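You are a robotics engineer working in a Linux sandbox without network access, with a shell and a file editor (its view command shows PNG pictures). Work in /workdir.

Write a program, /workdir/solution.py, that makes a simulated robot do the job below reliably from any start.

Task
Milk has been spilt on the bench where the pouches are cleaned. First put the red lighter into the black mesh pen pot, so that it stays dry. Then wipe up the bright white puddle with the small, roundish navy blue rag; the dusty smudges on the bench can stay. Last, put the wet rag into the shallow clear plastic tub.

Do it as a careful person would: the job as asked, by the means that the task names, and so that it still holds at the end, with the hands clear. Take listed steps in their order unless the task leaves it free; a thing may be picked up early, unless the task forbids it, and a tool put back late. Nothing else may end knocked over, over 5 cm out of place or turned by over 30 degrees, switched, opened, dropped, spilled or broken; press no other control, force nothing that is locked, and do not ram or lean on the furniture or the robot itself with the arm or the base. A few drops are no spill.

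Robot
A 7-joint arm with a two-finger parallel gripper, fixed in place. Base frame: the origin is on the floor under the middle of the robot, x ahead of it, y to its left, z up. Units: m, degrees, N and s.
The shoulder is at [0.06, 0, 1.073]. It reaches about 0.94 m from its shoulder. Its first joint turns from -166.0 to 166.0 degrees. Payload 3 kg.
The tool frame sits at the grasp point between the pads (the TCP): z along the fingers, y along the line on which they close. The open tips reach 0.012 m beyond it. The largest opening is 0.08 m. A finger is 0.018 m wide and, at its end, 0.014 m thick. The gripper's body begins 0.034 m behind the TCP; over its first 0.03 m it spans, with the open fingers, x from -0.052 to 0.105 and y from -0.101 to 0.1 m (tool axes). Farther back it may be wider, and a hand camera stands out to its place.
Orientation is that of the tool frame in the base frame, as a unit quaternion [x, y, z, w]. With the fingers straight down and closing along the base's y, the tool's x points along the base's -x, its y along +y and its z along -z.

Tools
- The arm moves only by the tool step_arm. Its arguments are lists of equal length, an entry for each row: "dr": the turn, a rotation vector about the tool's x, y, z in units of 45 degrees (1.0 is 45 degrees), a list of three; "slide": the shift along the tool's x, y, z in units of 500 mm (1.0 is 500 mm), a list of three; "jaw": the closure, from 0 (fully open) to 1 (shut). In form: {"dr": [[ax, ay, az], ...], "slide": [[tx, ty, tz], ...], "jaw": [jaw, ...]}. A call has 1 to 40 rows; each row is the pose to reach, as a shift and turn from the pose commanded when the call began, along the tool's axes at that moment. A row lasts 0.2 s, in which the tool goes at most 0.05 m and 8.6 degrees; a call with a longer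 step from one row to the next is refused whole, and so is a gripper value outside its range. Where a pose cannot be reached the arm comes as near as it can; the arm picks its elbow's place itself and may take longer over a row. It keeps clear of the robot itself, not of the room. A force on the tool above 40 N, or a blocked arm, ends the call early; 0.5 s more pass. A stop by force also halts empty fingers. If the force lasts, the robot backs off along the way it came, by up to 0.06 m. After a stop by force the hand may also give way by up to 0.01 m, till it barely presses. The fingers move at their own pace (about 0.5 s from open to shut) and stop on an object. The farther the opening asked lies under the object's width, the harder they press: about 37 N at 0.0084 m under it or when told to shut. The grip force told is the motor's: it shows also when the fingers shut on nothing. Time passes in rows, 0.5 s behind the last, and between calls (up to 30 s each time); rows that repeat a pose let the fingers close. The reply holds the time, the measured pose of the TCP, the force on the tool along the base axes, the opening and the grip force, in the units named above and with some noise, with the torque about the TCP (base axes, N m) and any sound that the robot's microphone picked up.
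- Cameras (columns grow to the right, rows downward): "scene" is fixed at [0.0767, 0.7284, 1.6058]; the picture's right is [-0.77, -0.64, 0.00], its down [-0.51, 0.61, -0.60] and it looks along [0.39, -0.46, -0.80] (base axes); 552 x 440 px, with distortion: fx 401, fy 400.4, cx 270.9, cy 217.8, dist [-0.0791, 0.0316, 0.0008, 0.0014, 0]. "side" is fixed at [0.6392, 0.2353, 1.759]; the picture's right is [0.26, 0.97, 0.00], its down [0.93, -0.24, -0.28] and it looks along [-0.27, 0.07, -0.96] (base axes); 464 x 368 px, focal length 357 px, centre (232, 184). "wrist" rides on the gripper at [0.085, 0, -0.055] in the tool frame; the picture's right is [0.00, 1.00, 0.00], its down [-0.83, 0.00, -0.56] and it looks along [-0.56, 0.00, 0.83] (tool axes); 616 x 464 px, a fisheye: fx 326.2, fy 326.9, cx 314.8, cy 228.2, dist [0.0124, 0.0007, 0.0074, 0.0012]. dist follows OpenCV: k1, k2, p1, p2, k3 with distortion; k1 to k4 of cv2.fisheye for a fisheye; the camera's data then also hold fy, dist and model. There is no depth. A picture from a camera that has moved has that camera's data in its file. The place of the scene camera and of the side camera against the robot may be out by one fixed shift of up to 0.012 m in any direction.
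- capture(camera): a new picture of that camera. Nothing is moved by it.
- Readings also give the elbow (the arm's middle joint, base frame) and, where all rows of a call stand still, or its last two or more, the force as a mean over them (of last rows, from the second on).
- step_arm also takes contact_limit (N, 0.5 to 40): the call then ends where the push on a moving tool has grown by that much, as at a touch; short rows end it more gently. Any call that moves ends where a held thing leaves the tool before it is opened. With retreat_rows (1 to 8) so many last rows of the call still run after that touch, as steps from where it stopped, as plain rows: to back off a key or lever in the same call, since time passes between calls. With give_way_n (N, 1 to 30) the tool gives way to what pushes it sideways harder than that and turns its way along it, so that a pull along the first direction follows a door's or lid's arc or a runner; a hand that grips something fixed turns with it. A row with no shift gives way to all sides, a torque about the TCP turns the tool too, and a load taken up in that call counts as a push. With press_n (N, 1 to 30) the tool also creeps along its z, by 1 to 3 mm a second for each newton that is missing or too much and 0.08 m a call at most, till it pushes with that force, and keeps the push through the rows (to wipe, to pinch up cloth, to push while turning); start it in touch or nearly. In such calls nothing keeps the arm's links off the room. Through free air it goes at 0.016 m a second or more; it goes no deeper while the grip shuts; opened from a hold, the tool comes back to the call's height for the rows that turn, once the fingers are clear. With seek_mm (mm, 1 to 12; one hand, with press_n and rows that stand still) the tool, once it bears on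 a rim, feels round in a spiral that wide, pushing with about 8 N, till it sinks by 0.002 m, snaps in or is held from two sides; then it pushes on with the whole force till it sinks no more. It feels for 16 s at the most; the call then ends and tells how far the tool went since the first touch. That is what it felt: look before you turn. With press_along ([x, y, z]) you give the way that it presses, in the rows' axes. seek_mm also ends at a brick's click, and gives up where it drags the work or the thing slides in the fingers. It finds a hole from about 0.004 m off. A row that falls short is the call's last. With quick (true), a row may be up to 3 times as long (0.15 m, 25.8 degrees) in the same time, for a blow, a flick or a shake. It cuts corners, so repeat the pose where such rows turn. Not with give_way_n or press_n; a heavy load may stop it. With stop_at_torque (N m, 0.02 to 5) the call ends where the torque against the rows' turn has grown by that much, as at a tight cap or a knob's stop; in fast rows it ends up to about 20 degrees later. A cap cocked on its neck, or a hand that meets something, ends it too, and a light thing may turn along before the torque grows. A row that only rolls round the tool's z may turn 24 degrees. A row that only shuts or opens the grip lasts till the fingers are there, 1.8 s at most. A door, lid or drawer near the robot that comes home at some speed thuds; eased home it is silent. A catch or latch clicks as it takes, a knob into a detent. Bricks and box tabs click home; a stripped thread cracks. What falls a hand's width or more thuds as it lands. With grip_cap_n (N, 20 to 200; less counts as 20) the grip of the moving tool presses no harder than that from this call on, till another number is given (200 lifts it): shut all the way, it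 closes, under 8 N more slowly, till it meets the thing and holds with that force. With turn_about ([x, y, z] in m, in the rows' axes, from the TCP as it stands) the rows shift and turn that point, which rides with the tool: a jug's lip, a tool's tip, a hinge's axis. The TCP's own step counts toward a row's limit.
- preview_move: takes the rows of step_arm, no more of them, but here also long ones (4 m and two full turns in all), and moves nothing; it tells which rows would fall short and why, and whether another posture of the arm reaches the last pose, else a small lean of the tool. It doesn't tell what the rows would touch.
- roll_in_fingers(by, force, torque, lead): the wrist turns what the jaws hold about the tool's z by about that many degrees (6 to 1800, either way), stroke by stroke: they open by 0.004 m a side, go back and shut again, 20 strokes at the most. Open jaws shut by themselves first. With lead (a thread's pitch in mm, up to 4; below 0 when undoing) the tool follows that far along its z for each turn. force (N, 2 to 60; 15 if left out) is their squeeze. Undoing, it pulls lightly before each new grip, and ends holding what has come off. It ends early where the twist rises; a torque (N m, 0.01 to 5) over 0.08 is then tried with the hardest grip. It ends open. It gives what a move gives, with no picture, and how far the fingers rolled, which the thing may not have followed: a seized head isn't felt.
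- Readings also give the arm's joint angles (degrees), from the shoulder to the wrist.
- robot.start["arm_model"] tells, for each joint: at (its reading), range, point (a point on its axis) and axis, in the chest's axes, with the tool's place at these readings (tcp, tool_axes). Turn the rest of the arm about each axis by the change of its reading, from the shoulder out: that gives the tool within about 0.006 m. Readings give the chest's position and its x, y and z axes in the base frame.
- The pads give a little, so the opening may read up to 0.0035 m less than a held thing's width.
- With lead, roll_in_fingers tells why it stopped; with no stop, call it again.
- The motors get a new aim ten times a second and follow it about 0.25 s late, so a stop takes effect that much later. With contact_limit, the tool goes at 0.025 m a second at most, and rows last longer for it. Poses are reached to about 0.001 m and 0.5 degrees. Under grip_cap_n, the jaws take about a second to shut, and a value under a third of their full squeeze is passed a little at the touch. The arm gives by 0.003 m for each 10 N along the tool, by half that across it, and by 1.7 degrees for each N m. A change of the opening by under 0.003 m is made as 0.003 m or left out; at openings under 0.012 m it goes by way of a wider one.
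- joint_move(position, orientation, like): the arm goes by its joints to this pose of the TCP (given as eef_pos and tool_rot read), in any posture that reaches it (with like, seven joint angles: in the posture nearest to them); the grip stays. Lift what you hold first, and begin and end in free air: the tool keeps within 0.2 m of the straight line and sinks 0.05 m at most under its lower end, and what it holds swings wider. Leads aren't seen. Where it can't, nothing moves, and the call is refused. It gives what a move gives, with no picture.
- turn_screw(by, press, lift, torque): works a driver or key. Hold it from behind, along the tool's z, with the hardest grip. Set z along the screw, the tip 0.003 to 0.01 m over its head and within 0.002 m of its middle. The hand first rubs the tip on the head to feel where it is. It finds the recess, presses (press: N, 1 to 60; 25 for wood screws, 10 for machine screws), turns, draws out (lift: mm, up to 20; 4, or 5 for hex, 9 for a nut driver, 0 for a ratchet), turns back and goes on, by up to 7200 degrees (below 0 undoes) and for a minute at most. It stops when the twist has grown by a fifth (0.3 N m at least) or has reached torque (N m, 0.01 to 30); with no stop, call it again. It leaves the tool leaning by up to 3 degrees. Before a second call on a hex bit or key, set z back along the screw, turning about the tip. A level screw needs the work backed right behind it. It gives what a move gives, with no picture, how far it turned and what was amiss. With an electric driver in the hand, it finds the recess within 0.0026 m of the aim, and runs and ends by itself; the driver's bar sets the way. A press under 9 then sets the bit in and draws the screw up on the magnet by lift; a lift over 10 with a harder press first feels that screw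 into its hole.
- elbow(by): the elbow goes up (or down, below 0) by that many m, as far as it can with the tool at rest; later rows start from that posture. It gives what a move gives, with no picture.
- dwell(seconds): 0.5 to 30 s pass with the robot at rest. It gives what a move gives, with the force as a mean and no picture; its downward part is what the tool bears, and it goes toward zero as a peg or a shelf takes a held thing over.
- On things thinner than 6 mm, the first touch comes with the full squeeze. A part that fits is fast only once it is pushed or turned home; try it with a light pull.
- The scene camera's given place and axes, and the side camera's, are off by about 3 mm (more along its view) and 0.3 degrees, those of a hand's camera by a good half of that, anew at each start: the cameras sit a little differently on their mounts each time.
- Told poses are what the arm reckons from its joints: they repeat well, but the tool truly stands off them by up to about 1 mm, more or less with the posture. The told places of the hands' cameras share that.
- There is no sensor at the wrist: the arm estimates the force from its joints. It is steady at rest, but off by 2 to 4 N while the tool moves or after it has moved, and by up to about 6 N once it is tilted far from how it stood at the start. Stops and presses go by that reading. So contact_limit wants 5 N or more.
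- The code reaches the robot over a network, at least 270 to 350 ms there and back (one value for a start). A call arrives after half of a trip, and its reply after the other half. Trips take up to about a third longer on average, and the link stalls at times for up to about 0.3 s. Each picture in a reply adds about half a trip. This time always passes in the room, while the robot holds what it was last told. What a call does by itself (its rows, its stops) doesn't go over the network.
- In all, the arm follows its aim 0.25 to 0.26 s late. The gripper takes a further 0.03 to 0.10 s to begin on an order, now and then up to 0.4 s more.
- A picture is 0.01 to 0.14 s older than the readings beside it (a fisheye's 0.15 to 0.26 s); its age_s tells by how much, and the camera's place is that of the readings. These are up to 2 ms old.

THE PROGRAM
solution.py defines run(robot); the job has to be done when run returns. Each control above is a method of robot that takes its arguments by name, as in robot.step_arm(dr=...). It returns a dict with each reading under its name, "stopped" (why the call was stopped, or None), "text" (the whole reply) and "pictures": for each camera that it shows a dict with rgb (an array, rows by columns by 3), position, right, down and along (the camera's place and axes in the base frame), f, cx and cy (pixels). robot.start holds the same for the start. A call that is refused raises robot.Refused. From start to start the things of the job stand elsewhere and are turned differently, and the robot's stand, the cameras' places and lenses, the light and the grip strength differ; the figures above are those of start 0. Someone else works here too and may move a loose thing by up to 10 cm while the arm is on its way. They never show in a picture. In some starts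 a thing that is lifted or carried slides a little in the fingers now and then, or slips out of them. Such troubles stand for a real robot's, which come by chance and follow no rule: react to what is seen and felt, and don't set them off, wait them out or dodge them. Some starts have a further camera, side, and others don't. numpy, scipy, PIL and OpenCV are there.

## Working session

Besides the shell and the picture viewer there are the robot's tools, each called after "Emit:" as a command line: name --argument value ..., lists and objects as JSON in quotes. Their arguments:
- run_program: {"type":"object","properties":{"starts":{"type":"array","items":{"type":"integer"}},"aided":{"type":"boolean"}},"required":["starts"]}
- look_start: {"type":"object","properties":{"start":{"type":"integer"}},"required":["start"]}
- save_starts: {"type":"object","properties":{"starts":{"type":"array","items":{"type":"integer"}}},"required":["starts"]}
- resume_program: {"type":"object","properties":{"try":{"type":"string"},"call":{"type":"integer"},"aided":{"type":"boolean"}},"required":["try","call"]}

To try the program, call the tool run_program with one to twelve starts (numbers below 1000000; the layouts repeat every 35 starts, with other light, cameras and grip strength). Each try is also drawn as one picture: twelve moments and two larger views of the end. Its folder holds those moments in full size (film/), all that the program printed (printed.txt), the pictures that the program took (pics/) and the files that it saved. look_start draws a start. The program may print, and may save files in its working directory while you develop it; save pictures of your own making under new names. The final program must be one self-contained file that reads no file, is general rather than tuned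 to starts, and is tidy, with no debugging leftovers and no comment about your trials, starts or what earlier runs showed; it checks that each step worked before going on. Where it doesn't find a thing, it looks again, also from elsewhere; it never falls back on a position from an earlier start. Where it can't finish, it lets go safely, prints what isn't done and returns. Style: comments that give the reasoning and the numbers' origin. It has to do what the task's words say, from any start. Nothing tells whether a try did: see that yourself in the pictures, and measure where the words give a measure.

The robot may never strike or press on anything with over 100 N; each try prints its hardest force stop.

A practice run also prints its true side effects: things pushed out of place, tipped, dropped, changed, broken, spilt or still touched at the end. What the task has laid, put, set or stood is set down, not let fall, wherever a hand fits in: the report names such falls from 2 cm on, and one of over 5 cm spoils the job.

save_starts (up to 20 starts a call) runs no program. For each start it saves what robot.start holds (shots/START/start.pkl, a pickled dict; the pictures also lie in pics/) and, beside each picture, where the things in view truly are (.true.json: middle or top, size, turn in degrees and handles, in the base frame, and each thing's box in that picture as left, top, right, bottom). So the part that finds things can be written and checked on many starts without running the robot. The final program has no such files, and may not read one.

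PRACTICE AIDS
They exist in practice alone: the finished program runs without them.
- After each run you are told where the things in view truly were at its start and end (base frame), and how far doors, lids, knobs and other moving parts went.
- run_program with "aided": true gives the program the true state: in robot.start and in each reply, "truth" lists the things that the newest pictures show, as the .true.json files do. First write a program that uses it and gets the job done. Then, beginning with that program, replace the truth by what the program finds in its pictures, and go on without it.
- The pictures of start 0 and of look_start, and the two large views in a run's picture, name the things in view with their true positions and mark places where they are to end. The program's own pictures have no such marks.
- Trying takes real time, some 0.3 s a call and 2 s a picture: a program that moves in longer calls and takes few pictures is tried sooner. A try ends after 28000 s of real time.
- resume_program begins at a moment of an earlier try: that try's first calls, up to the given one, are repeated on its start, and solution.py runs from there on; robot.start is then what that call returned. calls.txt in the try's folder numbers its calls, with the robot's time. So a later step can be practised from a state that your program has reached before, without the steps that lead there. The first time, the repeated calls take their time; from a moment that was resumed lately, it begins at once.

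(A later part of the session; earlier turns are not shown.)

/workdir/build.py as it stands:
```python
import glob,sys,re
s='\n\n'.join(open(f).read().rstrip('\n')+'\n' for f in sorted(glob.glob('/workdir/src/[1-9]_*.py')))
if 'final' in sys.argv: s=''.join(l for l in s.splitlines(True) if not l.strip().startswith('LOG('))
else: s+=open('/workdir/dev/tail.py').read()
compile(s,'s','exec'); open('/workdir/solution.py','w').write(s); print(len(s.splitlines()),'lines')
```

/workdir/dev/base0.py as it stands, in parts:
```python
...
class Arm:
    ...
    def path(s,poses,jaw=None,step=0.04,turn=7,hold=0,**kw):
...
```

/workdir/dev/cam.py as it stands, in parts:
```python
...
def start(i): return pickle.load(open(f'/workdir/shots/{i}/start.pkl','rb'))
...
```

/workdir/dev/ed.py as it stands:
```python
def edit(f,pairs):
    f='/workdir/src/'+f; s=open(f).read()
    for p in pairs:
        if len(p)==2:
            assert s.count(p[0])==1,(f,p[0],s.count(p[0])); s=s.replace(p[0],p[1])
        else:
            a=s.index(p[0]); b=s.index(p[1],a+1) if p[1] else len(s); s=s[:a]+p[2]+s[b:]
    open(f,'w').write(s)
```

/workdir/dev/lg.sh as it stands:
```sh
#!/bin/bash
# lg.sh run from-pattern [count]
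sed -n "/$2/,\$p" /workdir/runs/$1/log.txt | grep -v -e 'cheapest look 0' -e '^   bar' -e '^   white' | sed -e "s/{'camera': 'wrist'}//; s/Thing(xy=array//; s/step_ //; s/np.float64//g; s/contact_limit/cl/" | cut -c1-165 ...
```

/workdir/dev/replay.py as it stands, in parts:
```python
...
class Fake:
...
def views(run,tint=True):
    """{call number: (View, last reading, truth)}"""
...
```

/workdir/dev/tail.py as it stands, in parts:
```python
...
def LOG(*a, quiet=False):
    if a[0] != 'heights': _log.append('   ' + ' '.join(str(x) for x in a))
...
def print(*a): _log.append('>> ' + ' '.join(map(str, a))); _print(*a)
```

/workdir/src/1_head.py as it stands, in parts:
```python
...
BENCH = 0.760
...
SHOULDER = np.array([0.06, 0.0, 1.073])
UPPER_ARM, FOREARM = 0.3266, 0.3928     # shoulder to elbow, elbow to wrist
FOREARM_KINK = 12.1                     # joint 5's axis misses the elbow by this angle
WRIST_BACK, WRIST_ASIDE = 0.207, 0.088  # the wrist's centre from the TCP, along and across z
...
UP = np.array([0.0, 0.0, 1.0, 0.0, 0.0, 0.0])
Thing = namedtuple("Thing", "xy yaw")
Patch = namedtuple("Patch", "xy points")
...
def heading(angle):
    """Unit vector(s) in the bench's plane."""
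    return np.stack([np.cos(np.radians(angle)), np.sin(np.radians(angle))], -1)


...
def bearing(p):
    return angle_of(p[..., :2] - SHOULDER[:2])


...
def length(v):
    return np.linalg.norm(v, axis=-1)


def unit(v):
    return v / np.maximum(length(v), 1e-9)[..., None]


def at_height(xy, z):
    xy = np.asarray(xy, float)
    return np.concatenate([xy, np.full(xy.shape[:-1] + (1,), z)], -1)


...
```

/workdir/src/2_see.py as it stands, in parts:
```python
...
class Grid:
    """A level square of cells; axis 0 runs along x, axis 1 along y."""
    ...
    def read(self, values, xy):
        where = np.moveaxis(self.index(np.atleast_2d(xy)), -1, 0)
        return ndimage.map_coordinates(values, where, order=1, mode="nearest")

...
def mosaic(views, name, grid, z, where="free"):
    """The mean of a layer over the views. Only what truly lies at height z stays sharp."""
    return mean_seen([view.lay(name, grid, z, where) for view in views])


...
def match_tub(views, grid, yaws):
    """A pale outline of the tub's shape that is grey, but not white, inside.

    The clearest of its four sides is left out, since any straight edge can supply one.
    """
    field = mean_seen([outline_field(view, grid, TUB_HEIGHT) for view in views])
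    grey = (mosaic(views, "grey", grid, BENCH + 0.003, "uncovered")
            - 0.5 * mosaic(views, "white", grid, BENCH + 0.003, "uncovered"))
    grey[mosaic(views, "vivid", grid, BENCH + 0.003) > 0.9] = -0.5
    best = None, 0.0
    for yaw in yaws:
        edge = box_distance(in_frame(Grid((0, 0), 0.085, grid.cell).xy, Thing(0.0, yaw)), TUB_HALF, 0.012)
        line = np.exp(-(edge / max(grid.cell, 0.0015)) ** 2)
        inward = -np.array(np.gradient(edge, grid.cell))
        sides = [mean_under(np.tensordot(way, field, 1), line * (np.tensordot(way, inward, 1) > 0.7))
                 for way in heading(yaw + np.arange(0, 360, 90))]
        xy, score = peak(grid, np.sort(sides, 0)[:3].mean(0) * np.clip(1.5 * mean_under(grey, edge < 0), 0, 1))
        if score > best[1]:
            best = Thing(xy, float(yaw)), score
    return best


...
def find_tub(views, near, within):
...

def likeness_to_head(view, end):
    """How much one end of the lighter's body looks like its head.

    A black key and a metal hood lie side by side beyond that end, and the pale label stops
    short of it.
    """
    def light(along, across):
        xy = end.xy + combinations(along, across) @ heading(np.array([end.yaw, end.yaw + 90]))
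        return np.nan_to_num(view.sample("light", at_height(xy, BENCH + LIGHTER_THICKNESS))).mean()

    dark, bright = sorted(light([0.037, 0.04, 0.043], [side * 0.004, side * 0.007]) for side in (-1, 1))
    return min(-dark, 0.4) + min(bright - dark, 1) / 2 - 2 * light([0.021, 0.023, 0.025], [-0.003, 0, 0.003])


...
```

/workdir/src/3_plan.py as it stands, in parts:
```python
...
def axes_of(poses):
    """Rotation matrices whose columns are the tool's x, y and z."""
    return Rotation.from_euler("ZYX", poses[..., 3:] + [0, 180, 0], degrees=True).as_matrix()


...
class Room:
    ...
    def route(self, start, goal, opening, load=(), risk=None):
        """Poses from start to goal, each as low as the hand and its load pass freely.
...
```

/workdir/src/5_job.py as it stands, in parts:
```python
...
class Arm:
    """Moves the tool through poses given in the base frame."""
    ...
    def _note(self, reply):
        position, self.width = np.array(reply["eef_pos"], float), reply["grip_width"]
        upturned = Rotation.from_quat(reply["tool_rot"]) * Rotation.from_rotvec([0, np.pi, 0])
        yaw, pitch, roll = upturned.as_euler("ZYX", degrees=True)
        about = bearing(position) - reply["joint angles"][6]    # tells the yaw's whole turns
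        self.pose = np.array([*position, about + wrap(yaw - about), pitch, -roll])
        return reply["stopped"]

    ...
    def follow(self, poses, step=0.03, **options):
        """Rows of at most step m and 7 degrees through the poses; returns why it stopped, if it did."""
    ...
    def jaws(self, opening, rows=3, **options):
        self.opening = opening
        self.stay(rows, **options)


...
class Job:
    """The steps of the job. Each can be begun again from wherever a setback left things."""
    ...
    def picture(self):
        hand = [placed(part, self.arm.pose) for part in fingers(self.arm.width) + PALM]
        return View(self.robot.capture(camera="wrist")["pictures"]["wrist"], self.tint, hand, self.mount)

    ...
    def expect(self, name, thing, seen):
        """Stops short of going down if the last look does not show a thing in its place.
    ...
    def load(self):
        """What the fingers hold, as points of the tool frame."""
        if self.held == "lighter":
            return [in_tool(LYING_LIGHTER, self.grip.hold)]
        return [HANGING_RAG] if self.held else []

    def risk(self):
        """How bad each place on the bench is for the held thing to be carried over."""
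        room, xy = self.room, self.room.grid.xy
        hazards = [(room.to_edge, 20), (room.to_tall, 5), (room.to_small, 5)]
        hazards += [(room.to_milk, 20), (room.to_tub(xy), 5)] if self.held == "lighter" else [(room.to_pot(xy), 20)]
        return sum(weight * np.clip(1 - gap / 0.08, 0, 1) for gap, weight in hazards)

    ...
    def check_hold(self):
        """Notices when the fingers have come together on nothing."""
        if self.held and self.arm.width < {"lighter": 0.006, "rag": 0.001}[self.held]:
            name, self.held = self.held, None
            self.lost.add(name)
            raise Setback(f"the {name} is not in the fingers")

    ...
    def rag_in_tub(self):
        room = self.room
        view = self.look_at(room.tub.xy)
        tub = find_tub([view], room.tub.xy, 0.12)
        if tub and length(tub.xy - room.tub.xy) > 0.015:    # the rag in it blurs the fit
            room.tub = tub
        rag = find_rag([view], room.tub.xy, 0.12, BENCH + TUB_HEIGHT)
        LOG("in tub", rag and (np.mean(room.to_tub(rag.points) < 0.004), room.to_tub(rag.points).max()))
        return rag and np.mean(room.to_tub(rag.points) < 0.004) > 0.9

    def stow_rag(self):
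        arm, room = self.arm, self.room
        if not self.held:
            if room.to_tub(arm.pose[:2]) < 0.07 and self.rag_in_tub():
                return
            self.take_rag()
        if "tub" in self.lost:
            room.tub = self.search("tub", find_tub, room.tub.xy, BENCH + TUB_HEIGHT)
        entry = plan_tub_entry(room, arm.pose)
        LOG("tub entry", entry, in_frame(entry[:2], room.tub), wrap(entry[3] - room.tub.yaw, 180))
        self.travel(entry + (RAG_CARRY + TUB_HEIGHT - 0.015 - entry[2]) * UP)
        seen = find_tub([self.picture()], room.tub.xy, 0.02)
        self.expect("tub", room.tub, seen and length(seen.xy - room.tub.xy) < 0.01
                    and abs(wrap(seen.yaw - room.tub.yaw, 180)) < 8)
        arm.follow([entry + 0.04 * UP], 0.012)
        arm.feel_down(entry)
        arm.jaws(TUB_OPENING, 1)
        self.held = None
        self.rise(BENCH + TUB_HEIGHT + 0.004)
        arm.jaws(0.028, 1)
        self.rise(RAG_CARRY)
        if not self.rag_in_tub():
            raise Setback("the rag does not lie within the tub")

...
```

View /workdir/dev/a.png

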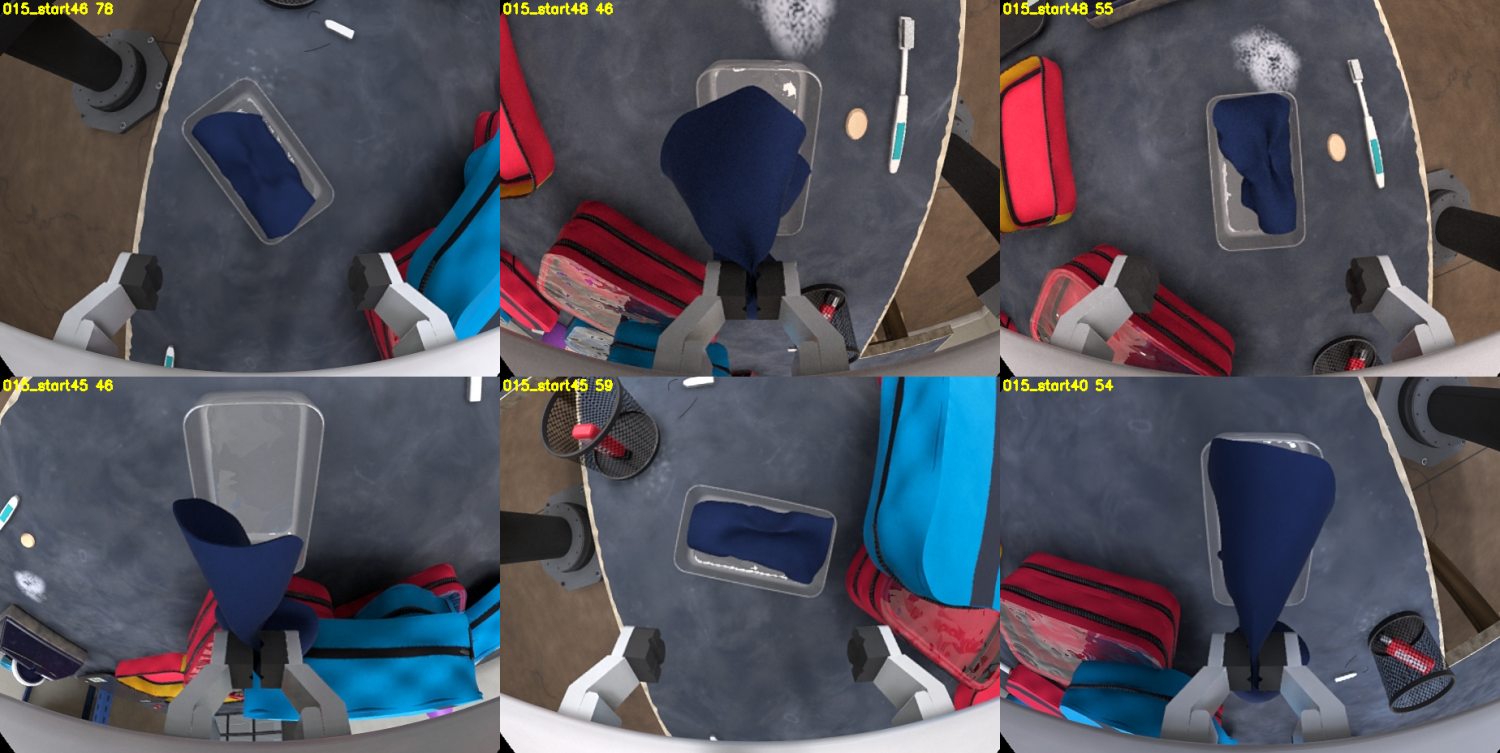

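```bash
cd /workdir/dev; cat > /tmp/e.py <<'EOF'
from ed import edit
edit('2_see.py',[
('''    grey[mosaic(views, "vivid", grid, BENCH + 0.003) > 0.9] = -0.5
''','''    # The rag may well hide its floor, but a pouch cannot stand in its place.
    grey[mosaic(views, "navy", grid, BENCH + 0.003) > 0.9] = 0.6
    grey[mosaic(views, "vivid", grid, BENCH + 0.003) > 0.9] = -0.5
'''),
('def likeness_to_head(','''def tub_is_at(view, tub):
    seen, score = match_tub([view], Grid(tub.xy, 0.1, 0.001), tub.yaw + np.array([-2, 0, 2]))
    LOG("tub at", seen and seen.xy - tub.xy, score)
    return score > 0.2 and length(seen.xy - tub.xy) < 0.01


def likeness_to_head('''),
])
edit('5_job.py',[
('''        tub = find_tub([view], room.tub.xy, 0.12)
        if tub and length(tub.xy - room.tub.xy) > 0.015:    # the rag in it blurs the fit
            room.tub = tub
''','''        if not tub_is_at(view, room.tub):
            room.tub = find_tub([view], room.tub.xy, 0.12) or room.tub
'''),
('        seen = find_tub([self.picture()]','        arm.follow([entry + 0.04','''        self.expect("tub", room.tub, tub_is_at(self.picture(), room.tub))
'''),
])
EOF
PYTHONPATH=. python /tmp/e.py; cat > t9.py <<'EOF'
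from replay import *
from multiprocessing import Pool
def one(run):
    V=views(run); L=open(f'/workdir/runs/{run}/log.txt').read().splitlines(); out=[]
    calls=[int(L[i].split()[0]) for i in range(len(L)-1) if ' capture' in L[i] and L[i+1].startswith('   tub ')]
    rng=np.random.default_rng(0)
    for c in calls:
        v,last,T=V[c]; t=T['clear plastic tub']; xy=np.array(t['centre'][:2])
        ok=tub_is_at(v,Thing(xy,t['yaw'])); d,s=LAST['tub at'][-1]
        bad=sum(tub_is_at(v,Thing(xy+rng.uniform(.03,.1)*heading(rng.uniform(0,360)),t['yaw']+rng.uniform(-10,10))) for _ in range(15))
        f=find_tub([v],xy+[.04,.04],.12)
        out.append(f"{c}: {'ok' if ok else 'NO'} {s:.2f} {length(d)*1000:.0f}mm fp{bad} find {length(f.xy-xy)*1000 if f else -1:.0f}")
    return f'{run:12s}  '+'   '.join(out)
runs=[p.split('/')[-2] for a in sys.argv[1:] for p in sorted(glob.glob(f'/workdir/runs/{a}*/rec.pkl'))]
with Pool(2) as p: print('\n'.join(p.map(one,runs)))
EOF
python t9.py 014 015
```

```text
014_start10   55: ok 0.42 4mm fp0 find 4   64: ok 0.78 2mm fp0 find 2
014_start11   69: ok 0.49 1mm fp0 find 1   78: ok 0.78 0mm fp0 find 0
014_start13   73: ok 0.55 0mm fp0 find 0   82: ok 0.72 1mm fp0 find 1
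014_start15   45: ok 0.59 1mm fp0 find 2   54: ok 0.80 1mm fp0 find 1
014_start16   58: ok 0.33 4mm fp0 find 4   60: ok 0.58 4mm fp0 find 4   62: ok 0.41 4mm fp0 find 4   71: ok 0.72 3mm fp0 find 3
014_start17   46: ok 0.72 1mm fp0 find 1   55: ok 0.84 1mm fp0 find 1
014_start18   45: ok 0.48 3mm fp0 find 3   54: ok 0.81 0mm fp0 find 0
014_start19   45: ok 0.31 1mm fp0 find 1   47: ok 0.31 1mm fp0 find 1   49: ok 0.34 1mm fp0 find 1   58: ok 0.47 1mm fp0 find 1
014_start2    69: ok 0.33 2mm fp0 find -1   71: ok 0.62 1mm fp0 find 1   73: ok 0.34 3mm fp0 find -1   82: ok 0.82 1mm fp0 find 1
014_start3    70: ok 0.59 2mm fp0 find 2   79: ok 0.77 2mm fp0 find 2
014_start5    63: ok 0.44 3mm fp0 find 6   72: ok 0.81 2mm fp0 find 2
014_start7    46: ok 0.62 3mm fp0 find 3   55: ok 0.66 1mm fp0 find 1
015_start35   
015_start36   48: ok 0.66 1mm fp0 find 1   57: ok 0.79 2mm fp0 find 2
015_start37   65: ok 0.62 2mm fp0 find 4   74: ok 0.78 1mm fp0 find 1
015_start38   52: ok 0.41 1mm fp0 find 2   61: ok 0.81 1mm fp0 find 1
015_start39   64: ok 0.50 1mm fp0 find 1   73: ok 0.78 2mm fp0 find 2
015_start40   54: ok 0.59 1mm fp0 find 1   56: ok 0.83 1mm fp0 find 1   58: ok 0.54 1mm fp0 find 1   67: ok 0.82 0mm fp0 find 0
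015_start42   46: ok 0.66 2mm fp0 find 2   55: ok 0.71 1mm fp0 find 1
015_start45   46: ok 0.40 1mm fp0 find 1   48: ok 0.78 2mm fp0 find 2   50: ok 0.39 1mm fp0 find 1   59: ok 0.67 2mm fp0 find 2
015_start46   69: ok 0.69 1mm fp0 find 1   78: ok 0.79 2mm fp0 find 2
015_start47   45: ok 0.39 1mm fp0 find 1   54: ok 0.51 1mm fp0 find 1
015_start48   46: ok 0.46 2mm fp0 find 2   55: ok 0.68 1mm fp0 find 1
015_start52   46: ok 0.82 3mm fp0 find 3   55: ok 0.83 2mm fp0 find 2
```

```bash
cd /workdir; cat > dev/faults.py <<'EOF'

# practice only: my own injected faults, to exercise the recovery paths
_run2 = run
def run(robot):
    rng = np.random.default_rng(int(np.asarray(robot.start['pictures']['wrist']['rgb']).sum()))
    survey, travel, stow = Job.survey, Job.travel, plan_tub_entry
    plan = dict(moved=rng.choice(['pot', 'tub', 'rag']), drop=int(rng.integers(1, 4)), askew=rng.random() < 0.6)
    print('FAULTS', plan)
    def shifted(t):
        d = rng.uniform(0.05, 0.09) * heading(bearing(t.xy) + 180 + rng.uniform(-70, 70))
        return Patch(t.xy + d, t.points + d) if isinstance(t, Patch) else Thing(t.xy + d, t.yaw + rng.uniform(-20, 20))
    def survey2(s):
        survey(s)
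        if plan['moved'] == 'rag': s.rag = shifted(s.rag)
        else: setattr(s.room, plan['moved'], shifted(getattr(s.room, plan['moved'])))
    def travel2(s, goal):
        if s.held == 'rag':
            plan['drop'] -= 1
            if plan['drop'] == 0:
                way = s.room.route(s.arm.pose, goal, s.arm.width, s.load(), s.risk())
                s.arm.follow(way[:int(len(way) * rng.uniform(0.4, 0.95))])
                s.arm.jaws(0.04); s.arm.jaws(0.0); print('DROPPED at', s.arm.pose[:3])
                s.check_hold()
        travel(s, goal)
    feel = Arm.feel_down
    def feel2(s, pose):
        if plan['askew'] and s.opening == 0 and 0.001 < s.width < 0.012:
            plan['askew'] = False
            pose = pose + np.pad(0.035 * heading(bearing(pose) + 180 + rng.uniform(-60, 60)), (0, 4)); pose[2] = BENCH + 0.075
            s.follow([s.pose + 0.08 * UP, pose + 0.08 * UP, pose]); print('ASKEW')
        return feel(s, pose)
    Job.survey, Job.travel, Arm.feel_down = survey2, travel2, feel2
    _run2(robot)
EOF
sed -i "s|^compile(s|if 'faults' in sys.argv: s+=open('/workdir/dev/faults.py').read()\ncompile(s|" build.py; python build.py faults
```

```text
1526 lines
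```

Emit:
run_program --starts '[35,71,73,76,78,79,82,84]' --aided true

```text
start 35: the program ran to its end; ended at 185 s after 74 calls; force stops 0; side effects: none; picture: runs/016_start35/film.png
truly, at the start (base frame, m): gas lighter middle [0.365, 0.572, 0.766], turned -165.0 degrees; pen pot middle [0.479, 0.381, 0.809], turned 44.0 degrees; navy wiping rag middle [0.524, 0.543, 0.761], its own corners [[0.46, 0.507, 0.761], [0.503, 0.469, 0.761], [0.603, 0.532, 0.761], [0.523, 0.618, 0.761]], 100% lying open; clear plastic tub middle [0.66, 0.185, 0.782], turned -142.0 degrees; black-lined red pouch middle [0.379, 0.723, 0.828]; tailor's chalk middle [0.464, 0.465, 0.763], turned 35.0 degrees
truly, at the end (base frame, m): gas lighter middle [0.479, 0.381, 0.795], turned -178.0 degrees; pen pot middle [0.479, 0.381, 0.809], turned 44.0 degrees; navy wiping rag middle [0.648, 0.168, 0.774], its own corners [[0.625, 0.139, 0.819], [0.614, 0.144, 0.795], [0.653, 0.218, 0.765], [0.656, 0.215, 0.766]], 43% lying open; clear plastic tub middle [0.66, 0.185, 0.782], turned -142.0 degrees; wooden toggle middle [0.742, 0.106, 0.762], turned -45.0 degrees; small toothbrush for seams middle [0.728, 0.065, 0.764], turned -45.0 degrees; slim red pouch middle [0.813, 0.4, 0.818]; deep teal pouch middle [0.718, 0.481, 0.87]; slim red pouch middle [0.813, 0.4, 0.779]; tape roll on its spool middle [0.998, 0.041, 0.842], turned 172.0 degrees; shallow teal pouch middle [0.755, 0.556, 0.82]; tailor's chalk middle [0.464, 0.465, 0.763], turned 35.0 degrees; tape dispenser middle [1.022, 0.027, 0.805], turned -45.0 degrees; slim red pouch middle [0.745, 0.585, 0.778]; teal plastic cup middle [1.027, -0.01, 0.831], turned -45.0 degrees
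truly, parts that move: spray trigger turns from 0 (shut) to 20 (open) degrees: -0 at the start, -0 to -0 on the way, -0 at the end; lighter key slides from 0 (shut) to 5 (open) mm: -0 at the start, -0 to -0 on the way, -0 at the end
FAULTS {'moved': np.str_('pot'), 'drop': 1, 'askew': True}
the pot is not where it was; trying again
DROPPED at [0.3915 0.5582 1.022 ]
the rag is not in the fingers; trying again
ASKEW
done

start 71: the program ran to its end; ended at 141 s after 51 calls; force stops 0; side effects: none; picture: runs/016_start71/film.png
truly, at the start (base frame, m): gas lighter middle [0.198, 0.526, 0.766], turned -22.0 degrees; pen pot middle [0.376, 0.417, 0.809], turned -162.0 degrees; navy wiping rag middle [0.525, 0.543, 0.761], its own corners [[0.46, 0.506, 0.761], [0.504, 0.468, 0.761], [0.603, 0.532, 0.761], [0.524, 0.618, 0.761]], 100% lying open; clear plastic tub middle [0.633, 0.292, 0.782], turned -91.0 degrees; lighter key middle [0.162, 0.534, 0.766], slid to -0.0 (shut 0.0, open 0.005); grey-lined red pouch middle [0.028, 0.815, 0.847]
truly, at the end (base frame, m): gas lighter middle [0.377, 0.418, 0.795], turned 128.0 degrees; pen pot middle [0.376, 0.417, 0.809], turned -162.0 degrees; navy wiping rag middle [0.631, 0.281, 0.781], its own corners [[0.599, 0.271, 0.813], [0.605, 0.231, 0.788], [0.666, 0.267, 0.783], [0.664, 0.314, 0.775]], 47% lying open; clear plastic tub middle [0.633, 0.292, 0.782], turned -91.0 degrees; deep teal pouch middle [0.718, 0.481, 0.87]; slim red pouch middle [0.813, 0.399, 0.818]; wooden toggle middle [0.742, 0.106, 0.762], turned -45.0 degrees; small toothbrush for seams middle [0.728, 0.064, 0.764], turned -45.0 degrees; slim red pouch middle [0.813, 0.399, 0.779]; lighter key middle [0.398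, 0.4, 0.771], slid to -0.0 (shut 0.0, open 0.005); tailor's chalk middle [0.464, 0.465, 0.763], turned 35.0 degrees; shallow teal pouch middle [0.755, 0.555, 0.82]; slim red pouch middle [0.745, 0.584, 0.778]
truly, parts that move: lighter key slides from 0 (shut) to 5 (open) mm: -0 at the start, -0 to -0 on the way, -0 at the end; spray trigger turns from 0 (shut) to 20 (open) degrees: -0 at the start, -0 to -0 on the way, -0 at the end
FAULTS {'moved': np.str_('tub'), 'drop': 3, 'askew': True}
DROPPED at [0.6136 0.2748 0.9157]
the rag is not in the fingers; trying again
done

start 73: the program ran to its end; ended at 209 s after 79 calls; force stops 0; side effects: none; picture: runs/016_start73/film.png
truly, at the start (base frame, m): gas lighter middle [0.471, 0.526, 0.766], turned 35.0 degrees; pen pot middle [0.596, 0.398, 0.809], turned -150.0 degrees; navy wiping rag middle [0.63, 0.579, 0.761], its own corners [[0.566, 0.542, 0.761], [0.61, 0.504, 0.761], [0.709, 0.567, 0.761], [0.629, 0.654, 0.761]], 100% lying open; clear plastic tub middle [0.747, 0.25, 0.782], turned 111.0 degrees
truly, at the end (base frame, m): gas lighter middle [0.594, 0.406, 0.802], turned 97.0 degrees; pen pot middle [0.596, 0.398, 0.809], turned -150.0 degrees; navy wiping rag middle [0.747, 0.254, 0.773], its own corners [[0.749, 0.19, 0.765], [0.782, 0.21, 0.765], [0.76, 0.304, 0.776], [0.743, 0.279, 0.765]], 43% lying open; clear plastic tub middle [0.747, 0.25, 0.782], turned 111.0 degrees; deep teal pouch middle [0.824, 0.517, 0.87]; slim red pouch middle [0.919, 0.435, 0.818]; wooden toggle middle [0.848, 0.142, 0.762], turned -45.0 degrees; slim red pouch middle [0.919, 0.435, 0.779]; small toothbrush for seams middle [0.834, 0.1, 0.764], turned -45.0 degrees;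 tailor's chalk middle [0.57, 0.5, 0.763], turned 35.0 degrees; shallow teal pouch middle [0.861, 0.591, 0.82]; slim red pouch middle [0.851, 0.62, 0.778]
truly, parts that move: lighter key slides from 0 (shut) to 5 (open) mm: -0 at the start, -0 to -0 on the way, -0 at the end; spray trigger turns from 0 (shut) to 20 (open) degrees: -0 at the start, -0 to -0 on the way, -0 at the end
FAULTS {'moved': np.str_('tub'), 'drop': 2, 'askew': False}
DROPPED at [0.2232 0.6657 0.8957]
the rag is not in the fingers; trying again
the tub is not where it was; trying again
done

start 76: the program ran to its end; ended at 203 s after 81 calls; force stops 0; side effects: none; picture: runs/016_start76/film.png
truly, at the start (base frame, m): gas lighter middle [0.445, 0.537, 0.766], turned 162.0 degrees; pen pot middle [0.503, 0.391, 0.809], turned 53.0 degrees; navy wiping rag middle [0.63, 0.579, 0.761], its own corners [[0.566, 0.542, 0.761], [0.61, 0.504, 0.761], [0.709, 0.567, 0.761], [0.629, 0.654, 0.761]], 100% lying open; clear plastic tub middle [0.698, 0.306, 0.782], turned 26.0 degrees
truly, at the end (base frame, m): gas lighter middle [0.495, 0.396, 0.802], turned 166.0 degrees; pen pot middle [0.503, 0.391, 0.809], turned 53.0 degrees; navy wiping rag middle [0.691, 0.313, 0.772], its own corners [[0.633, 0.3, 0.8], [0.655, 0.264, 0.766], [0.758, 0.31, 0.766], [0.706, 0.313, 0.765]], 52% lying open; clear plastic tub middle [0.698, 0.306, 0.782], turned 26.0 degrees; deep teal pouch middle [0.824, 0.517, 0.87]; wooden toggle middle [0.848, 0.142, 0.762], turned -45.0 degrees; slim red pouch middle [0.919, 0.435, 0.818]; small toothbrush for seams middle [0.834, 0.1, 0.764], turned -45.0 degrees; slim red pouch middle [0.919, 0.435, 0.779]; lighter key middle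 [0.513, 0.398, 0.771], slid to -0.0 (shut 0.0, open 0.005); tailor's chalk middle [0.57, 0.5, 0.763], turned 35.0 degrees; shallow teal pouch middle [0.861, 0.591, 0.82]; slim red pouch middle [0.851, 0.62, 0.778]
truly, parts that move: lighter key slides from 0 (shut) to 5 (open) mm: -0 at the start, -0 to -0 on the way, -0 at the end; spray trigger turns from 0 (shut) to 20 (open) degrees: -0 at the start, -0 to -0 on the way, -0 at the end
FAULTS {'moved': np.str_('tub'), 'drop': 1, 'askew': False}
the lighter is not where it was; trying again
DROPPED at [0.5354 0.5665 0.8701]
the rag is not in the fingers; trying again
the tub is not where it was; trying again
done

start 78: the program ran to its end; ended at 118 s after 61 calls; force stops 0; side effects: none; picture: runs/016_start78/film.png
truly, at the start (base frame, m): gas lighter middle [0.357, 0.576, 0.766], turned -126.0 degrees; pen pot middle [0.588, 0.242, 0.809], turned -68.0 degrees; navy wiping rag middle [0.56, 0.578, 0.761], its own corners [[0.496, 0.542, 0.761], [0.539, 0.504, 0.761], [0.638, 0.567, 0.761], [0.559, 0.654, 0.761]], 100% lying open; clear plastic tub middle [0.752, 0.282, 0.782], turned 48.0 degrees; tailor's chalk middle [0.5, 0.5, 0.763], turned 35.0 degrees; black-lined red pouch middle [0.415, 0.759, 0.828]
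truly, at the end (base frame, m): gas lighter middle [0.353, 0.497, 0.766], turned -123.0 degrees; pen pot middle [0.588, 0.242, 0.809], turned -68.0 degrees; navy wiping rag middle [0.56, 0.578, 0.761], its own corners [[0.496, 0.542, 0.761], [0.539, 0.504, 0.761], [0.638, 0.567, 0.761], [0.559, 0.654, 0.761]], 100% lying open; clear plastic tub middle [0.752, 0.282, 0.782], turned 48.0 degrees; lighter key middle [0.368, 0.53, 0.766], slid to -0.0 (shut 0.0, open 0.005); tailor's chalk middle [0.5, 0.5, 0.763], turned 35.0 degrees; black-lined red pouch middle [0.415, 0.759, 0.828]; deep teal pouch middle [0.753, 0.517, 0.87]
truly, parts that move: spray trigger turns from 0 (shut) to 20 (open) degrees: -0 at the start, -0 to -0 on the way, -0 at the end; lighter key slides from 0 (shut) to 5 (open) mm: -0 at the start, -0 to -0 on the way, -0 at the end
FAULTS {'moved': np.str_('rag'), 'drop': 1, 'askew': False}
the lighter is not where it was; trying again
a move ended early: it fell short; trying again
a move ended early: it fell short; trying again
a move ended early: it fell short; trying again
a move ended early: it fell short; trying again
a move ended early: it fell short; trying again
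a move ended early: it fell short; trying again
a move ended early: it fell short. Not done: the lighter into the pot, wiping up the milk, the rag into the tub

start 79: the program ran to its end; ended at 63 s after 23 calls; force stops 1, the hardest at 49 N; side effects: lighter is still touched; picture: runs/016_start79/film.png
truly, at the start (base frame, m): gas lighter middle [0.479, 0.542, 0.766], turned -167.0 degrees; pen pot middle [0.429, 0.4, 0.809], turned -134.0 degrees; navy wiping rag middle [0.595, 0.543, 0.761], its own corners [[0.531, 0.506, 0.761], [0.574, 0.468, 0.761], [0.673, 0.532, 0.761], [0.594, 0.618, 0.761]], 100% lying open; clear plastic tub middle [0.637, 0.38, 0.782], turned -56.0 degrees; tailor's chalk middle [0.535, 0.465, 0.763], turned 35.0 degrees; lighter key middle [0.513, 0.556, 0.766], slid to -0.0 (shut 0.0, open 0.005)
truly, at the end (base frame, m): gas lighter middle [0.451, 0.521, 1.006], turned 11.0 degrees; pen pot middle [0.424, 0.388, 0.809], turned -120.0 degrees; navy wiping rag middle [0.595, 0.543, 0.761], its own corners [[0.531, 0.506, 0.761], [0.574, 0.468, 0.761], [0.673, 0.532, 0.761], [0.594, 0.618, 0.761]], 100% lying open; clear plastic tub middle [0.637, 0.38, 0.782], turned -56.0 degrees; lighter key middle [0.417, 0.508, 1.006], slid to -0.0 (shut 0.0, open 0.005); tailor's chalk middle [0.535, 0.465, 0.763], turned 35.0 degrees; black-lined red pouch middle [0.45, 0.723, 0.828]; deep teal pouch middle [0.789, 0.481, 0.87]; spray head middle [0.334, 0.912, 0.912], turned 93.0 degrees; shallow teal pouch middle [0.826, 0.555, 0.82]; narrow teal pouch middle [0.778, 0.718, 0.81]; slim red pouch middle [0.816, 0.584, 0.778]; spray bottle middle [0.335, 0.897, 0.823], turned 93.0 degrees
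truly, parts that move: lighter key slides from 0 (shut) to 5 (open) mm: -0 at the start, -0 to -0 on the way, -0 at the end
FAULTS {'moved': np.str_('pot'), 'drop': 2, 'askew': True}
a move ended early: it fell short; trying again
found no room for the hand to reach the pot; trying again
found no room for the hand to reach the pot; trying again
found no room for the hand to reach the pot; trying again
found no room for the hand to reach the pot; trying again
found no room for the hand to reach the pot; trying again
found no room for the hand to reach the pot; trying again
found no room for the hand to reach the pot. Not done: the lighter into the pot, wiping up the milk, the rag into the tub

start 82: the program ran to its end; ended at 302 s after 117 calls; force stops 0; side effects: clear tub was pushed out of place; picture: runs/016_start82/film.png
truly, at the start (base frame, m): gas lighter middle [0.407, 0.595, 0.766], turned -180.0 degrees; pen pot middle [0.55, 0.447, 0.809], turned 112.0 degrees; navy wiping rag middle [0.595, 0.614, 0.761], its own corners [[0.531, 0.577, 0.761], [0.574, 0.539, 0.761], [0.673, 0.602, 0.761], [0.594, 0.689, 0.761]], 100% lying open; clear plastic tub middle [0.697, 0.254, 0.782], turned 59.0 degrees; grey-lined red pouch middle [0.098, 0.886, 0.847]
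truly, at the end (base frame, m): gas lighter middle [0.55, 0.447, 0.794], turned 160.0 degrees; pen pot middle [0.55, 0.447, 0.809], turned 112.0 degrees; navy wiping rag middle [0.691, 0.327, 0.78], its own corners [[0.683, 0.285, 0.812], [0.732, 0.313, 0.812], [0.687, 0.372, 0.768], [0.681, 0.353, 0.765]], 37% lying open; clear plastic tub middle [0.661, 0.35, 0.782], turned 136.0 degrees; deep teal pouch middle [0.789, 0.552, 0.87]; slim red pouch middle [0.884, 0.47, 0.818]; wooden toggle middle [0.813, 0.177, 0.762], turned -45.0 degrees; lighter key middle [0.578, 0.443, 0.771], slid to -0.0 (shut 0.0, open 0.005); small toothbrush for seams middle [0.798, 0.135, 0.764], turned -45.0 degrees; slim red pouch middle [0.884, 0.47, 0.779]; tailor's chalk middle [0.535, 0.535, 0.763], turned 35.0 degrees; shallow teal pouch middle [0.826, 0.626, 0.82]; slim red pouch middle [0.816, 0.655, 0.778]; tape roll on its spool middle [1.069, 0.112, 0.842], turned 172.0 degrees
truly, parts that move: lighter key slides from 0 (shut) to 5 (open) mm: -0 at the start, -0 to -0 on the way, -0 at the end; spray trigger turns from 0 (shut) to 20 (open) degrees: -0 at the start, -0 to -0 on the way, -0 at the end
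FAULTS {'moved': np.str_('pot'), 'drop': 1, 'askew': True}
the pot is not where it was; trying again
DROPPED at [0.5025 0.6238 0.9712]
the rag is not in the fingers; trying again
ASKEW
the rag does not lie within the tub; trying again
the tub is not where it was; trying again
the tub is not where it was; trying again
the tub is not where it was; trying again
found no room for the hand to reach the tub; trying again
found no room for the hand to reach the tub. Not done: the rag into the tub

start 84: the program ran to its end; ended at 203 s after 80 calls; force stops 0; side effects: none; picture: runs/016_start84/film.png
truly, at the start (base frame, m): gas lighter middle [0.337, 0.489, 0.766], turned -161.0 degrees; pen pot middle [0.428, 0.338, 0.809], turned 122.0 degrees; navy wiping rag middle [0.56, 0.508, 0.761], its own corners [[0.495, 0.471, 0.761], [0.539, 0.433, 0.761], [0.638, 0.497, 0.761], [0.559, 0.583, 0.761]], 100% lying open; clear plastic tub middle [0.639, 0.317, 0.782], turned -5.0 degrees
truly, at the end (base frame, m): gas lighter middle [0.442, 0.292, 0.802], turned -157.0 degrees; pen pot middle [0.451, 0.295, 0.809], turned 124.0 degrees; navy wiping rag middle [0.607, 0.32, 0.779], its own corners [[0.571, 0.321, 0.821], [0.577, 0.288, 0.808], [0.625, 0.284, 0.765], [0.602, 0.313, 0.765]], 39% lying open; clear plastic tub middle [0.639, 0.317, 0.782], turned -5.0 degrees; deep teal pouch middle [0.753, 0.446, 0.87]; slim red pouch middle [0.848, 0.364, 0.818]; lighter key middle [0.457, 0.305, 0.771], slid to -0.0 (shut 0.0, open 0.005); slim red pouch middle [0.848, 0.364, 0.779]; tailor's chalk middle [0.5, 0.429, 0.763], turned 35.0 degrees; wooden toggle middle [0.778, 0.071, 0.762], turned -45.0 degrees; shallow teal pouch middle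 [0.791, 0.52, 0.82]; small toothbrush for seams middle [0.763, 0.029, 0.764], turned -45.0 degrees; slim red pouch middle [0.78, 0.549, 0.778]
truly, parts that move: spray trigger turns from 0 (shut) to 20 (open) degrees: -0 at the start, -0 to -0 on the way, -0 at the end; lighter key slides from 0 (shut) to 5 (open) mm: -0 at the start, -0 to -0 on the way, -0 at the end
FAULTS {'moved': np.str_('pot'), 'drop': 3, 'askew': True}
the pot is not where it was; trying again
DROPPED at [0.6012 0.3779 0.9142]
the rag is not in the fingers; trying again
ASKEW
done
```

```bash
cd /workdir; dev/lg.sh 016_start78 'foot grip' 60 | sed 's/ F\[[^]]*\]//'
```

```text
   foot grip [  0.3365   0.5508   0.7768 233.8419  38.       0.    ] 0.23201354278884362
   route inf 1.0 0.0984011944883773
15 25  t41.6 p[0.3363, 0.5515, 0.8214] w0.0402/0.0 q[94, 41, -36, 129, -28, -24, -131]  
16 capture 
   pot ([0.3523, 0.0075]), yaw=0.0) 0.0
>> the lighter is not where it was; trying again
   route 1.3802532401696928 1.0 0.12757505897337118
17 10  t45.5 p[0.3154, 0.5097, 0.9294] w0.0402/0.0 q[42, 12, 15, 139, -37, -1, -150]  
18 1  t46.7 p[0.3154, 0.5098, 0.9293] w0.08/0.1 q[42, 12, 15, 139, -37, -1, -150]  
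19 capture 
   route 0.009178941126415263 0.0 0.18195439021670726
20 8  t49.9 p[0.3299, 0.4576, 0.93] w0.08/0.1 q[41, 7, 11, 146, -40, -4, -147]  
21 capture 
   foot grip [  0.3354   0.4695   0.7768 237.3807  38.       0.    ] 0.009112140798366643
   route 0.0941093777238879 0.0 0.15655398653207198
22 10  t53.7 p[0.3347, 0.4694, 0.8226] w0.0402/0.1 q[78, 31, -20, 144, -11, -32, -162]  
23 capture 
   pot ([0.3523, 0.0075]), yaw=0.0) 0.0
   lighter at [-0.0236 -0.0112] [0.0398 0.0114]
24 2  t55.5 p[0.3354, 0.4695, 0.816] w0.0402/0.0 q[65, 31, -5, 144, 1, -33, -176]  
>> a move ended early: it fell short; trying again
   route 0.06095960298481873 0.0 0.14758015855076434
25 10  t58.5 p[0.3129, 0.4296, 0.9296] w0.0402/0.1 q[65, 2, -6, 155, -4, -7, -176]  
26 1  t59.8 p[0.313, 0.4296, 0.9297] w0.08/0.0 q[65, 2, -6, 155, -4, -7, -176]  
27 capture 
   foot grip [  0.335    0.4689   0.7768 237.5288  38.       0.    ] 0.008933292302161262
   route 0.05409565744337216 0.0 0.156453985948658
28 10  t63.7 p[0.3341, 0.4694, 0.8219] w0.0402/0.0 q[66, 30, -7, 145, -2, -33, -174]  
29 capture 
   pot ([0.3523, 0.0075]), yaw=0.0) 0.0
   lighter at [-0.0243 -0.0109] [0.039  0.0118]
30 2  t65.4 p[0.3351, 0.4698, 0.8184] w0.0402/0.0 q[66, 31, -7, 144, -2, -33, -174]  
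>> a move ended early: it fell short; trying again
   route 0.029257491164315128 0.0 0.15096535410291279
31 10  t68.3 p[0.3111, 0.4301, 0.9303] w0.0402/0.0 q[66, 2, -8, 155, -5, -7, -176]  
32 1  t69.6 p[0.3111, 0.4301, 0.9303] w0.08/0.2 q[66, 2, -8, 155, -5, -7, -176]  
33 capture 
   foot grip [  0.3345   0.4688   0.7768 236.9761  38.       0.    ] 0.0090686590898374
   route 0.11448481034466503 0.0 0.15665398595029045
34 10  t73.2 p[0.3348, 0.4695, 0.822] w0.0402/0.0 q[68, 30, -9, 145, -2, -33, -173]  
35 capture 
   pot ([0.3523, 0.0075]), yaw=0.0) 0.0
   lighter at [-0.0245 -0.0109] [0.0389 0.0117]
36 2  t75.0 p[0.3344, 0.4696, 0.818] w0.0402/0.2 q[67, 31, -7, 144, 0, -33, -175]  
>> a move ended early: it fell short; trying again
   route 0.06022559366941805 0.0 0.1499826969622784
37 10  t78.0 p[0.3127, 0.4296, 0.9302] w0.0402/0.0 q[60, 2, -3, 155, -8, -7, -174]  
38 1  t79.2 p[0.3125, 0.4297, 0.9303] w0.08/0.1 q[60, 2, -3, 155, -8, -7, -174]  
39 capture 
   foot grip [  0.3345   0.4688   0.7768 236.9761  38.       0.    ] 0.009061304609346739
   route 0.05231656487973172 0.0 0.15665398596025093
40 10  t82.9 p[0.3334, 0.4686, 0.8218] w0.0402/0.1 q[70, 30, -11, 145, -4, -32, -170]  
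41 capture 
   pot ([0.3523, 0.0075]), yaw=0.0) 0.0
   lighter at [-0.0248 -0.011 ] [0.0387 0.0116]
42 2  t84.7 p[0.3343, 0.469, 0.8159] w0.0402/0.0 q[66, 31, -6, 144, -1, -33, -174]  
>> a move ended early: it fell short; trying again
   route 0.035561133730395676 0.0 0.14751864872796383
43 10  t87.7 p[0.3097, 0.429, 0.9291] w0.0402/0.1 q[69, 2, -10, 156, -3, -7, -177]  
44 1  t89.0 p[0.3097, 0.4291, 0.9292] w0.08/0.1 q[69, 2, -10, 156, -3, -7, -177]  
```

```bash
cd /workdir/dev; python - <<'EOF'
from replay import *
r=Fake('016_start78')
m=r.start['arm_model']; print(m if not isinstance(m,dict) else {k:v for k,v in m.items() if k!='joints'})
for j in m['joints']: print(j)
print(r.calls[23][2]['text'])
EOF
cat rows.py; cd ..; dev/lg.sh 016_start79 'foot grip' 32 | sed 's/ F\[[^]]*\]//'
```

```text
{'at': [64.24, -5.38, 0.73, 112.36, 0.07, 73.05, 64.96], 'range': [[-164.0, 164.0], [-99.0, 99.0], [-164.0, 164.0], [6.0, 174.0], [-164.0, 164.0], [-33.0, 179.0], [-209.0, 119.0]], 'point': [[0.06, 0.0, 0.0], [0.06, 0.0, 0.0], [0.0471, -0.0267, 0.3146], [0.0819, 0.0477, 0.3223], [0.2474, 0.4023, 0.2891], [0.2474, 0.4023, 0.2891], [0.2847, 0.482, 0.1821]], 'axis': [[0.0, 0.0, 1.0], [-0.9007, 0.4345, 0.0], [-0.0407, -0.0845, 0.9956], [-0.9061, 0.423, -0.0012], [0.4049, 0.8665, -0.292], [-0.906, 0.4233, 0.0], [-0.0002, -0.0004, -1.0]], 'slides': [False, False, False, False, False, False, False], 'tcp': [0.2846, 0.482, 0.0821], 'tool_axes': [[-1.0, 0.0, 0.0002], [0.0, 1.0, -0.0004], [-0.0002, -0.0004, -1.0]]}
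from hull import *
def rows_of(r,i):
    k=r.calls[i-1][1]; o=next(c[2] for c in r.calls[i-2::-1] if isinstance(c[2],dict) and 'eef_pos' in c[2])
    R=Rotation.from_quat(o['tool_rot']); p=o['eef_pos']+R.apply(np.array(k['slide'])*.5)
    e=(R*Rotation.from_rotvec(np.array(k['dr'])*np.pi/4)*Rotation.from_rotvec([0,np.pi,0])).as_euler('ZYX',degrees=True)
    return np.c_[p,np.degrees(np.unwrap(np.radians(e[:,0]))),e[:,1],-e[:,2]]
if __name__=='__main__':
    j,V,T=job(sys.argv[1]); r=Fake(sys.argv[1]); P=rows_of(r,int(sys.argv[2]))
    load=[lighter_in_hand(FOOT_GRIP,float(sys.argv[3]))] if len(sys.argv)>3 else []
    print(np.c_[P,j.room.clearance(P,.022,load),strain(P)]); print(r.calls[int(sys.argv[2])-1][2]['text'][200:600])
   foot grip [  0.4476   0.5355   0.7762 192.5289  20.       0.    ] 8.584284713523122
   other Grip(pose=array([ 0.4794,  0.5425,  0.7738, 22.5289,  0.    ,  0.    ]), opening=(0.04), hold=array([  0.    ,   0.    ,   0.7738, 180.    ,   0.    ,   0. 
   cheapest lay the lighter down 4.422484731322328 58 1824
   route 0.1522130831211224 0.0 0.025683231265844833
15 34  t42.7 p[0.4793, 0.5435, 0.8181] w0.04/0.2 q[65, 44, -15, 94, 15, 44, 21]  
16 capture 
   pot ([0.4395, 0.4499]), yaw=0.0) 0.05907432734966278
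   lighter at [-0.0247 -0.0115] [0.0416 0.0111]
17 2  t44.5 p[0.4794, 0.5422, 0.799] w0.04/0.1 q[65, 46, -14, 93, 16, 42, 20]  
18 6 {'cl': 6} t46.5 p[0.479, 0.5429, 0.7731] w0.04/0.0 q[64, 49, -14, 92, 16, 40, 20]  
19 3  t48.1 p[0.4793, 0.5429, 0.7734] w0.0221/44.0 q[64, 49, -14, 92, 16, 41, 21]  
20 3  t49.5 p[0.4784, 0.5421, 0.7992] w0.0221/43.7 q[65, 46, -14, 93, 15, 43, 21]  
   route 0.0 0.0 0.024744607209062304
21 36  t57.7 p[0.4529, 0.5145, 0.8183] w0.0221/43.7 q[42, 39, 12, 101, -16, 44, -124]  
>> a move ended early: it fell short; trying again
>> found no room for the hand to reach the pot; trying again
>> found no room for the hand to reach the pot; trying again
>> found no room for the hand to reach the pot; trying again
>> found no room for the hand to reach the pot; trying again
>> found no room for the hand to reach the pot; trying again
>> found no room for the hand to reach the pot; trying again
>> found no room for the hand to reach the pot. Not done: the lighter into the pot, wiping up the milk, the rag into the tub
   cheapest put down what it holds 0.5400303573743035 322 2816
   route 0.0 0.0 0.03185123734764503
22 11  t59.6 p[0.4562, 0.5197, 0.8139] w0.0221/44.1 q[41, 40, 13, 100, -17, 44, -127] stopped in row 5: the force on the tool passed its limit at
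23 14  t63.1 p[0.4546, 0.5214, 1.0131] w0.0221/43.6 q[38, 24, 18, 96, -12, 65, -131]  Traceback (most recent call last):
  File "<stdin>", line 4, in <module>
KeyError: 'joints'
```

```bash
cd /workdir/dev; cat > q6.py <<'EOF'
from replay import *
import os
if not os.path.exists('/tmp/pq.pkl'):
    P=[];Q=[]
    for f in sorted(glob.glob('/workdir/runs/01[0-9]*/rec.pkl')):
        r=Fake(f.split('/')[-2]); a=Arm(r)
        for n,k,o in r.calls:
            if isinstance(o,dict) and 'eef_pos' in o: a._note(o); P.append(a.pose); Q.append(o['joint angles'])
    pickle.dump((np.array(P),np.array(Q)),open('/tmp/pq.pkl','wb'))
P,Q=pickle.load(open('/tmp/pq.pkl','rb'))
axes=axes_of(P); x,z=axes[...,0],axes[...,2]
flange=P[:,:3]-WRIST_BACK*z; left=at_height(heading(bearing(flange)+90),0); swung=unit(np.cross(left,z))
span=flange+WRIST_ASIDE*swung-SHOULDER
cosine=(length(span)**2+FOREARM**2-UPPER_ARM**2)/(2*length(span)*FOREARM)
dip=np.arccos(np.clip(cosine,-1,1))+np.radians(FOREARM_KINK)
forearm=Rotation.from_rotvec(left*dip[:,None]).apply(unit(span))
bend=np.degrees(np.arctan2((np.cross(forearm,z)*left).sum(1),(forearm*z).sum(1))); lat=np.degrees(np.arcsin((z*left).sum(1)))
print(len(P),Q.min(0),Q.max(0))
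k=np.flatnonzero((Q[:,5]<8)|(bend<0)); k=k[np.argsort(bend[k])]
last=None
for i in k:
    key=(round(bend[i]/4),round(lat[i]/8))
    if key!=last: print(np.round([bend[i],lat[i]]),np.round(Q[i]),round(length(span[i]),2),np.round(P[i,3]-bearing(P[i])),np.round(P[i,4]))
    last=key
EOF
python q6.py | head -70
```

```text
2641 [ -60.1  -13.7  -96.5   23.8  -93.9  -32.9 -208.1] [163.7  73.7  88.4 174.1  75.4 124.1 119.3]
[-33.  -2.] [  67.   31.   -7.  144.    0.  -33. -175.] 0.38 177.0 38.0
[-23.  -7.] [  94.   41.  -36.  129.  -28.  -24. -131.] 0.44 170.0 38.0
[-22.  -3.] [  84.   52.  -32.  112.  -39.  -25. -124.] 0.51 176.0 38.0
[-18.  -3.] [  80.   43.  -28.  115.  -46.  -20. -124.] 0.5 176.0 38.0
[-17. -31.] [119.  50. -57. 128. -76.  -7. -40.] 0.41 135.0 38.0
[-17.  -0.] [  71.   36.  -10.  125.  -20.  -17. -159.] 0.47 180.0 35.0
[-16. -30.] [119.  45. -58. 131. -76.  -4. -43.] 0.4 136.0 38.0
[-15.  -3.] [  68.   54.  -20.  100.  -46.  -15. -122.] 0.56 175.0 38.0
[-14. -30.] [ 92.  26. -30. 131. -92.  15. -43.] 0.39 137.0 38.0
[-14.  -4.] [  68.   54.  -21.   97.  -55.  -14. -113.] 0.56 175.0 38.0
[-14.  -4.] [  68.   54.  -21.   97.  -55.  -14. -113.] 0.56 175.0 38.0
[-14. -30.] [118.  39. -57. 133. -75.  -1. -48.] 0.4 136.0 38.0
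[-14. -26.] [ 72.  51. -44. 116.  14.  -8.  39.] 0.52 -30.0 -45.0
[-13.  -4.] [  67.   50.  -20.  100.  -56.  -13. -113.] 0.55 175.0 38.0
[-13. -25.] [ 71.  51. -46. 116.   2.  -8.  50.] 0.52 -31.0 -45.0
[-13.  -4.] [  66.   50.  -17.  102.  -48.  -12. -123.] 0.55 175.0 38.0
[-11.  -4.] [  63.   47.  -14.  101.  -57.   -9. -116.] 0.55 174.0 38.0
[-10.   0.] [  39.  -14.   -3.  174.    5.  -10. -184.] 0.21 180.0 30.0
[-10.   0.] [  44.   -5.   -5.  165.    7.  -10. -186.] 0.26 180.0 30.0
[ -8. -26.] [ 76.  44. -50. 118.  13.  -3.  37.] 0.51 -30.0 -45.0
[-8. -0.] [  38.   -0.   11.  158.   -3.   -8. -177.] 0.3 180.0 30.0
[ -8. -25.] [ 75.  43. -50. 118.   1.  -3.  48.] 0.51 -31.0 -45.0
[-7. -0.] [  33.   -2.    7.  160.    3.   -7. -182.] 0.29 180.0 30.0
[ -7. -30.] [110.  26. -57. 139. -68.   7. 119.] 0.37 -45.0 -36.0
[-7. -0.] [  42.   -1.    8.  158.   -2.   -7. -179.] 0.3 180.0 30.0
[ -7. -30.] [110.  26. -57. 139. -68.   7. 119.] 0.37 -45.0 -36.0
[-7. -0.] [  70.    2.  -11.  155.   -5.   -7. -176.] 0.32 180.0 30.0
[-5. -0.] [  41.    7.   11.  146.  -40.   -4. -147.] 0.35 180.0 30.0
[ -2. -25.] [ 74.  39. -51. 115.  -2.   2.  46.] 0.52 -29.0 -45.0
[-2.  0.] [  49.   12.   10.  139.  -27.   -1. -159.] 0.4 180.0 30.0
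[ -2. -25.] [ 76.  41. -52. 116.  11.   2.  36.] 0.52 -29.0 -45.0
[-2.  6.] [  47.   41.   13.  119.  -28.   -1. -174.] 0.49 193.0 23.0
[1. 0.] [  50.   18.   11.  131.  -26.    2. -158.] 0.44 179.0 30.0
[  2. -12.] [  73.   39.  -11.  116.  -42.    7. -109.] 0.5 150.0 23.0
[2. 6.] [  42.   35.   18.  122.  -26.    4. -176.] 0.48 193.0 23.0
[  2. -12.] [  72.   39.  -10.  116.  -41.    7. -110.] 0.5 150.0 23.0
[4. 0.] [ 67.  41.  -1. 115.   6.   4.  -5.] 0.52 0.0 -20.0
[6. 0.] [ 67.  37.  -1. 116.   6.   6.  -5.] 0.51 0.0 -20.0
```

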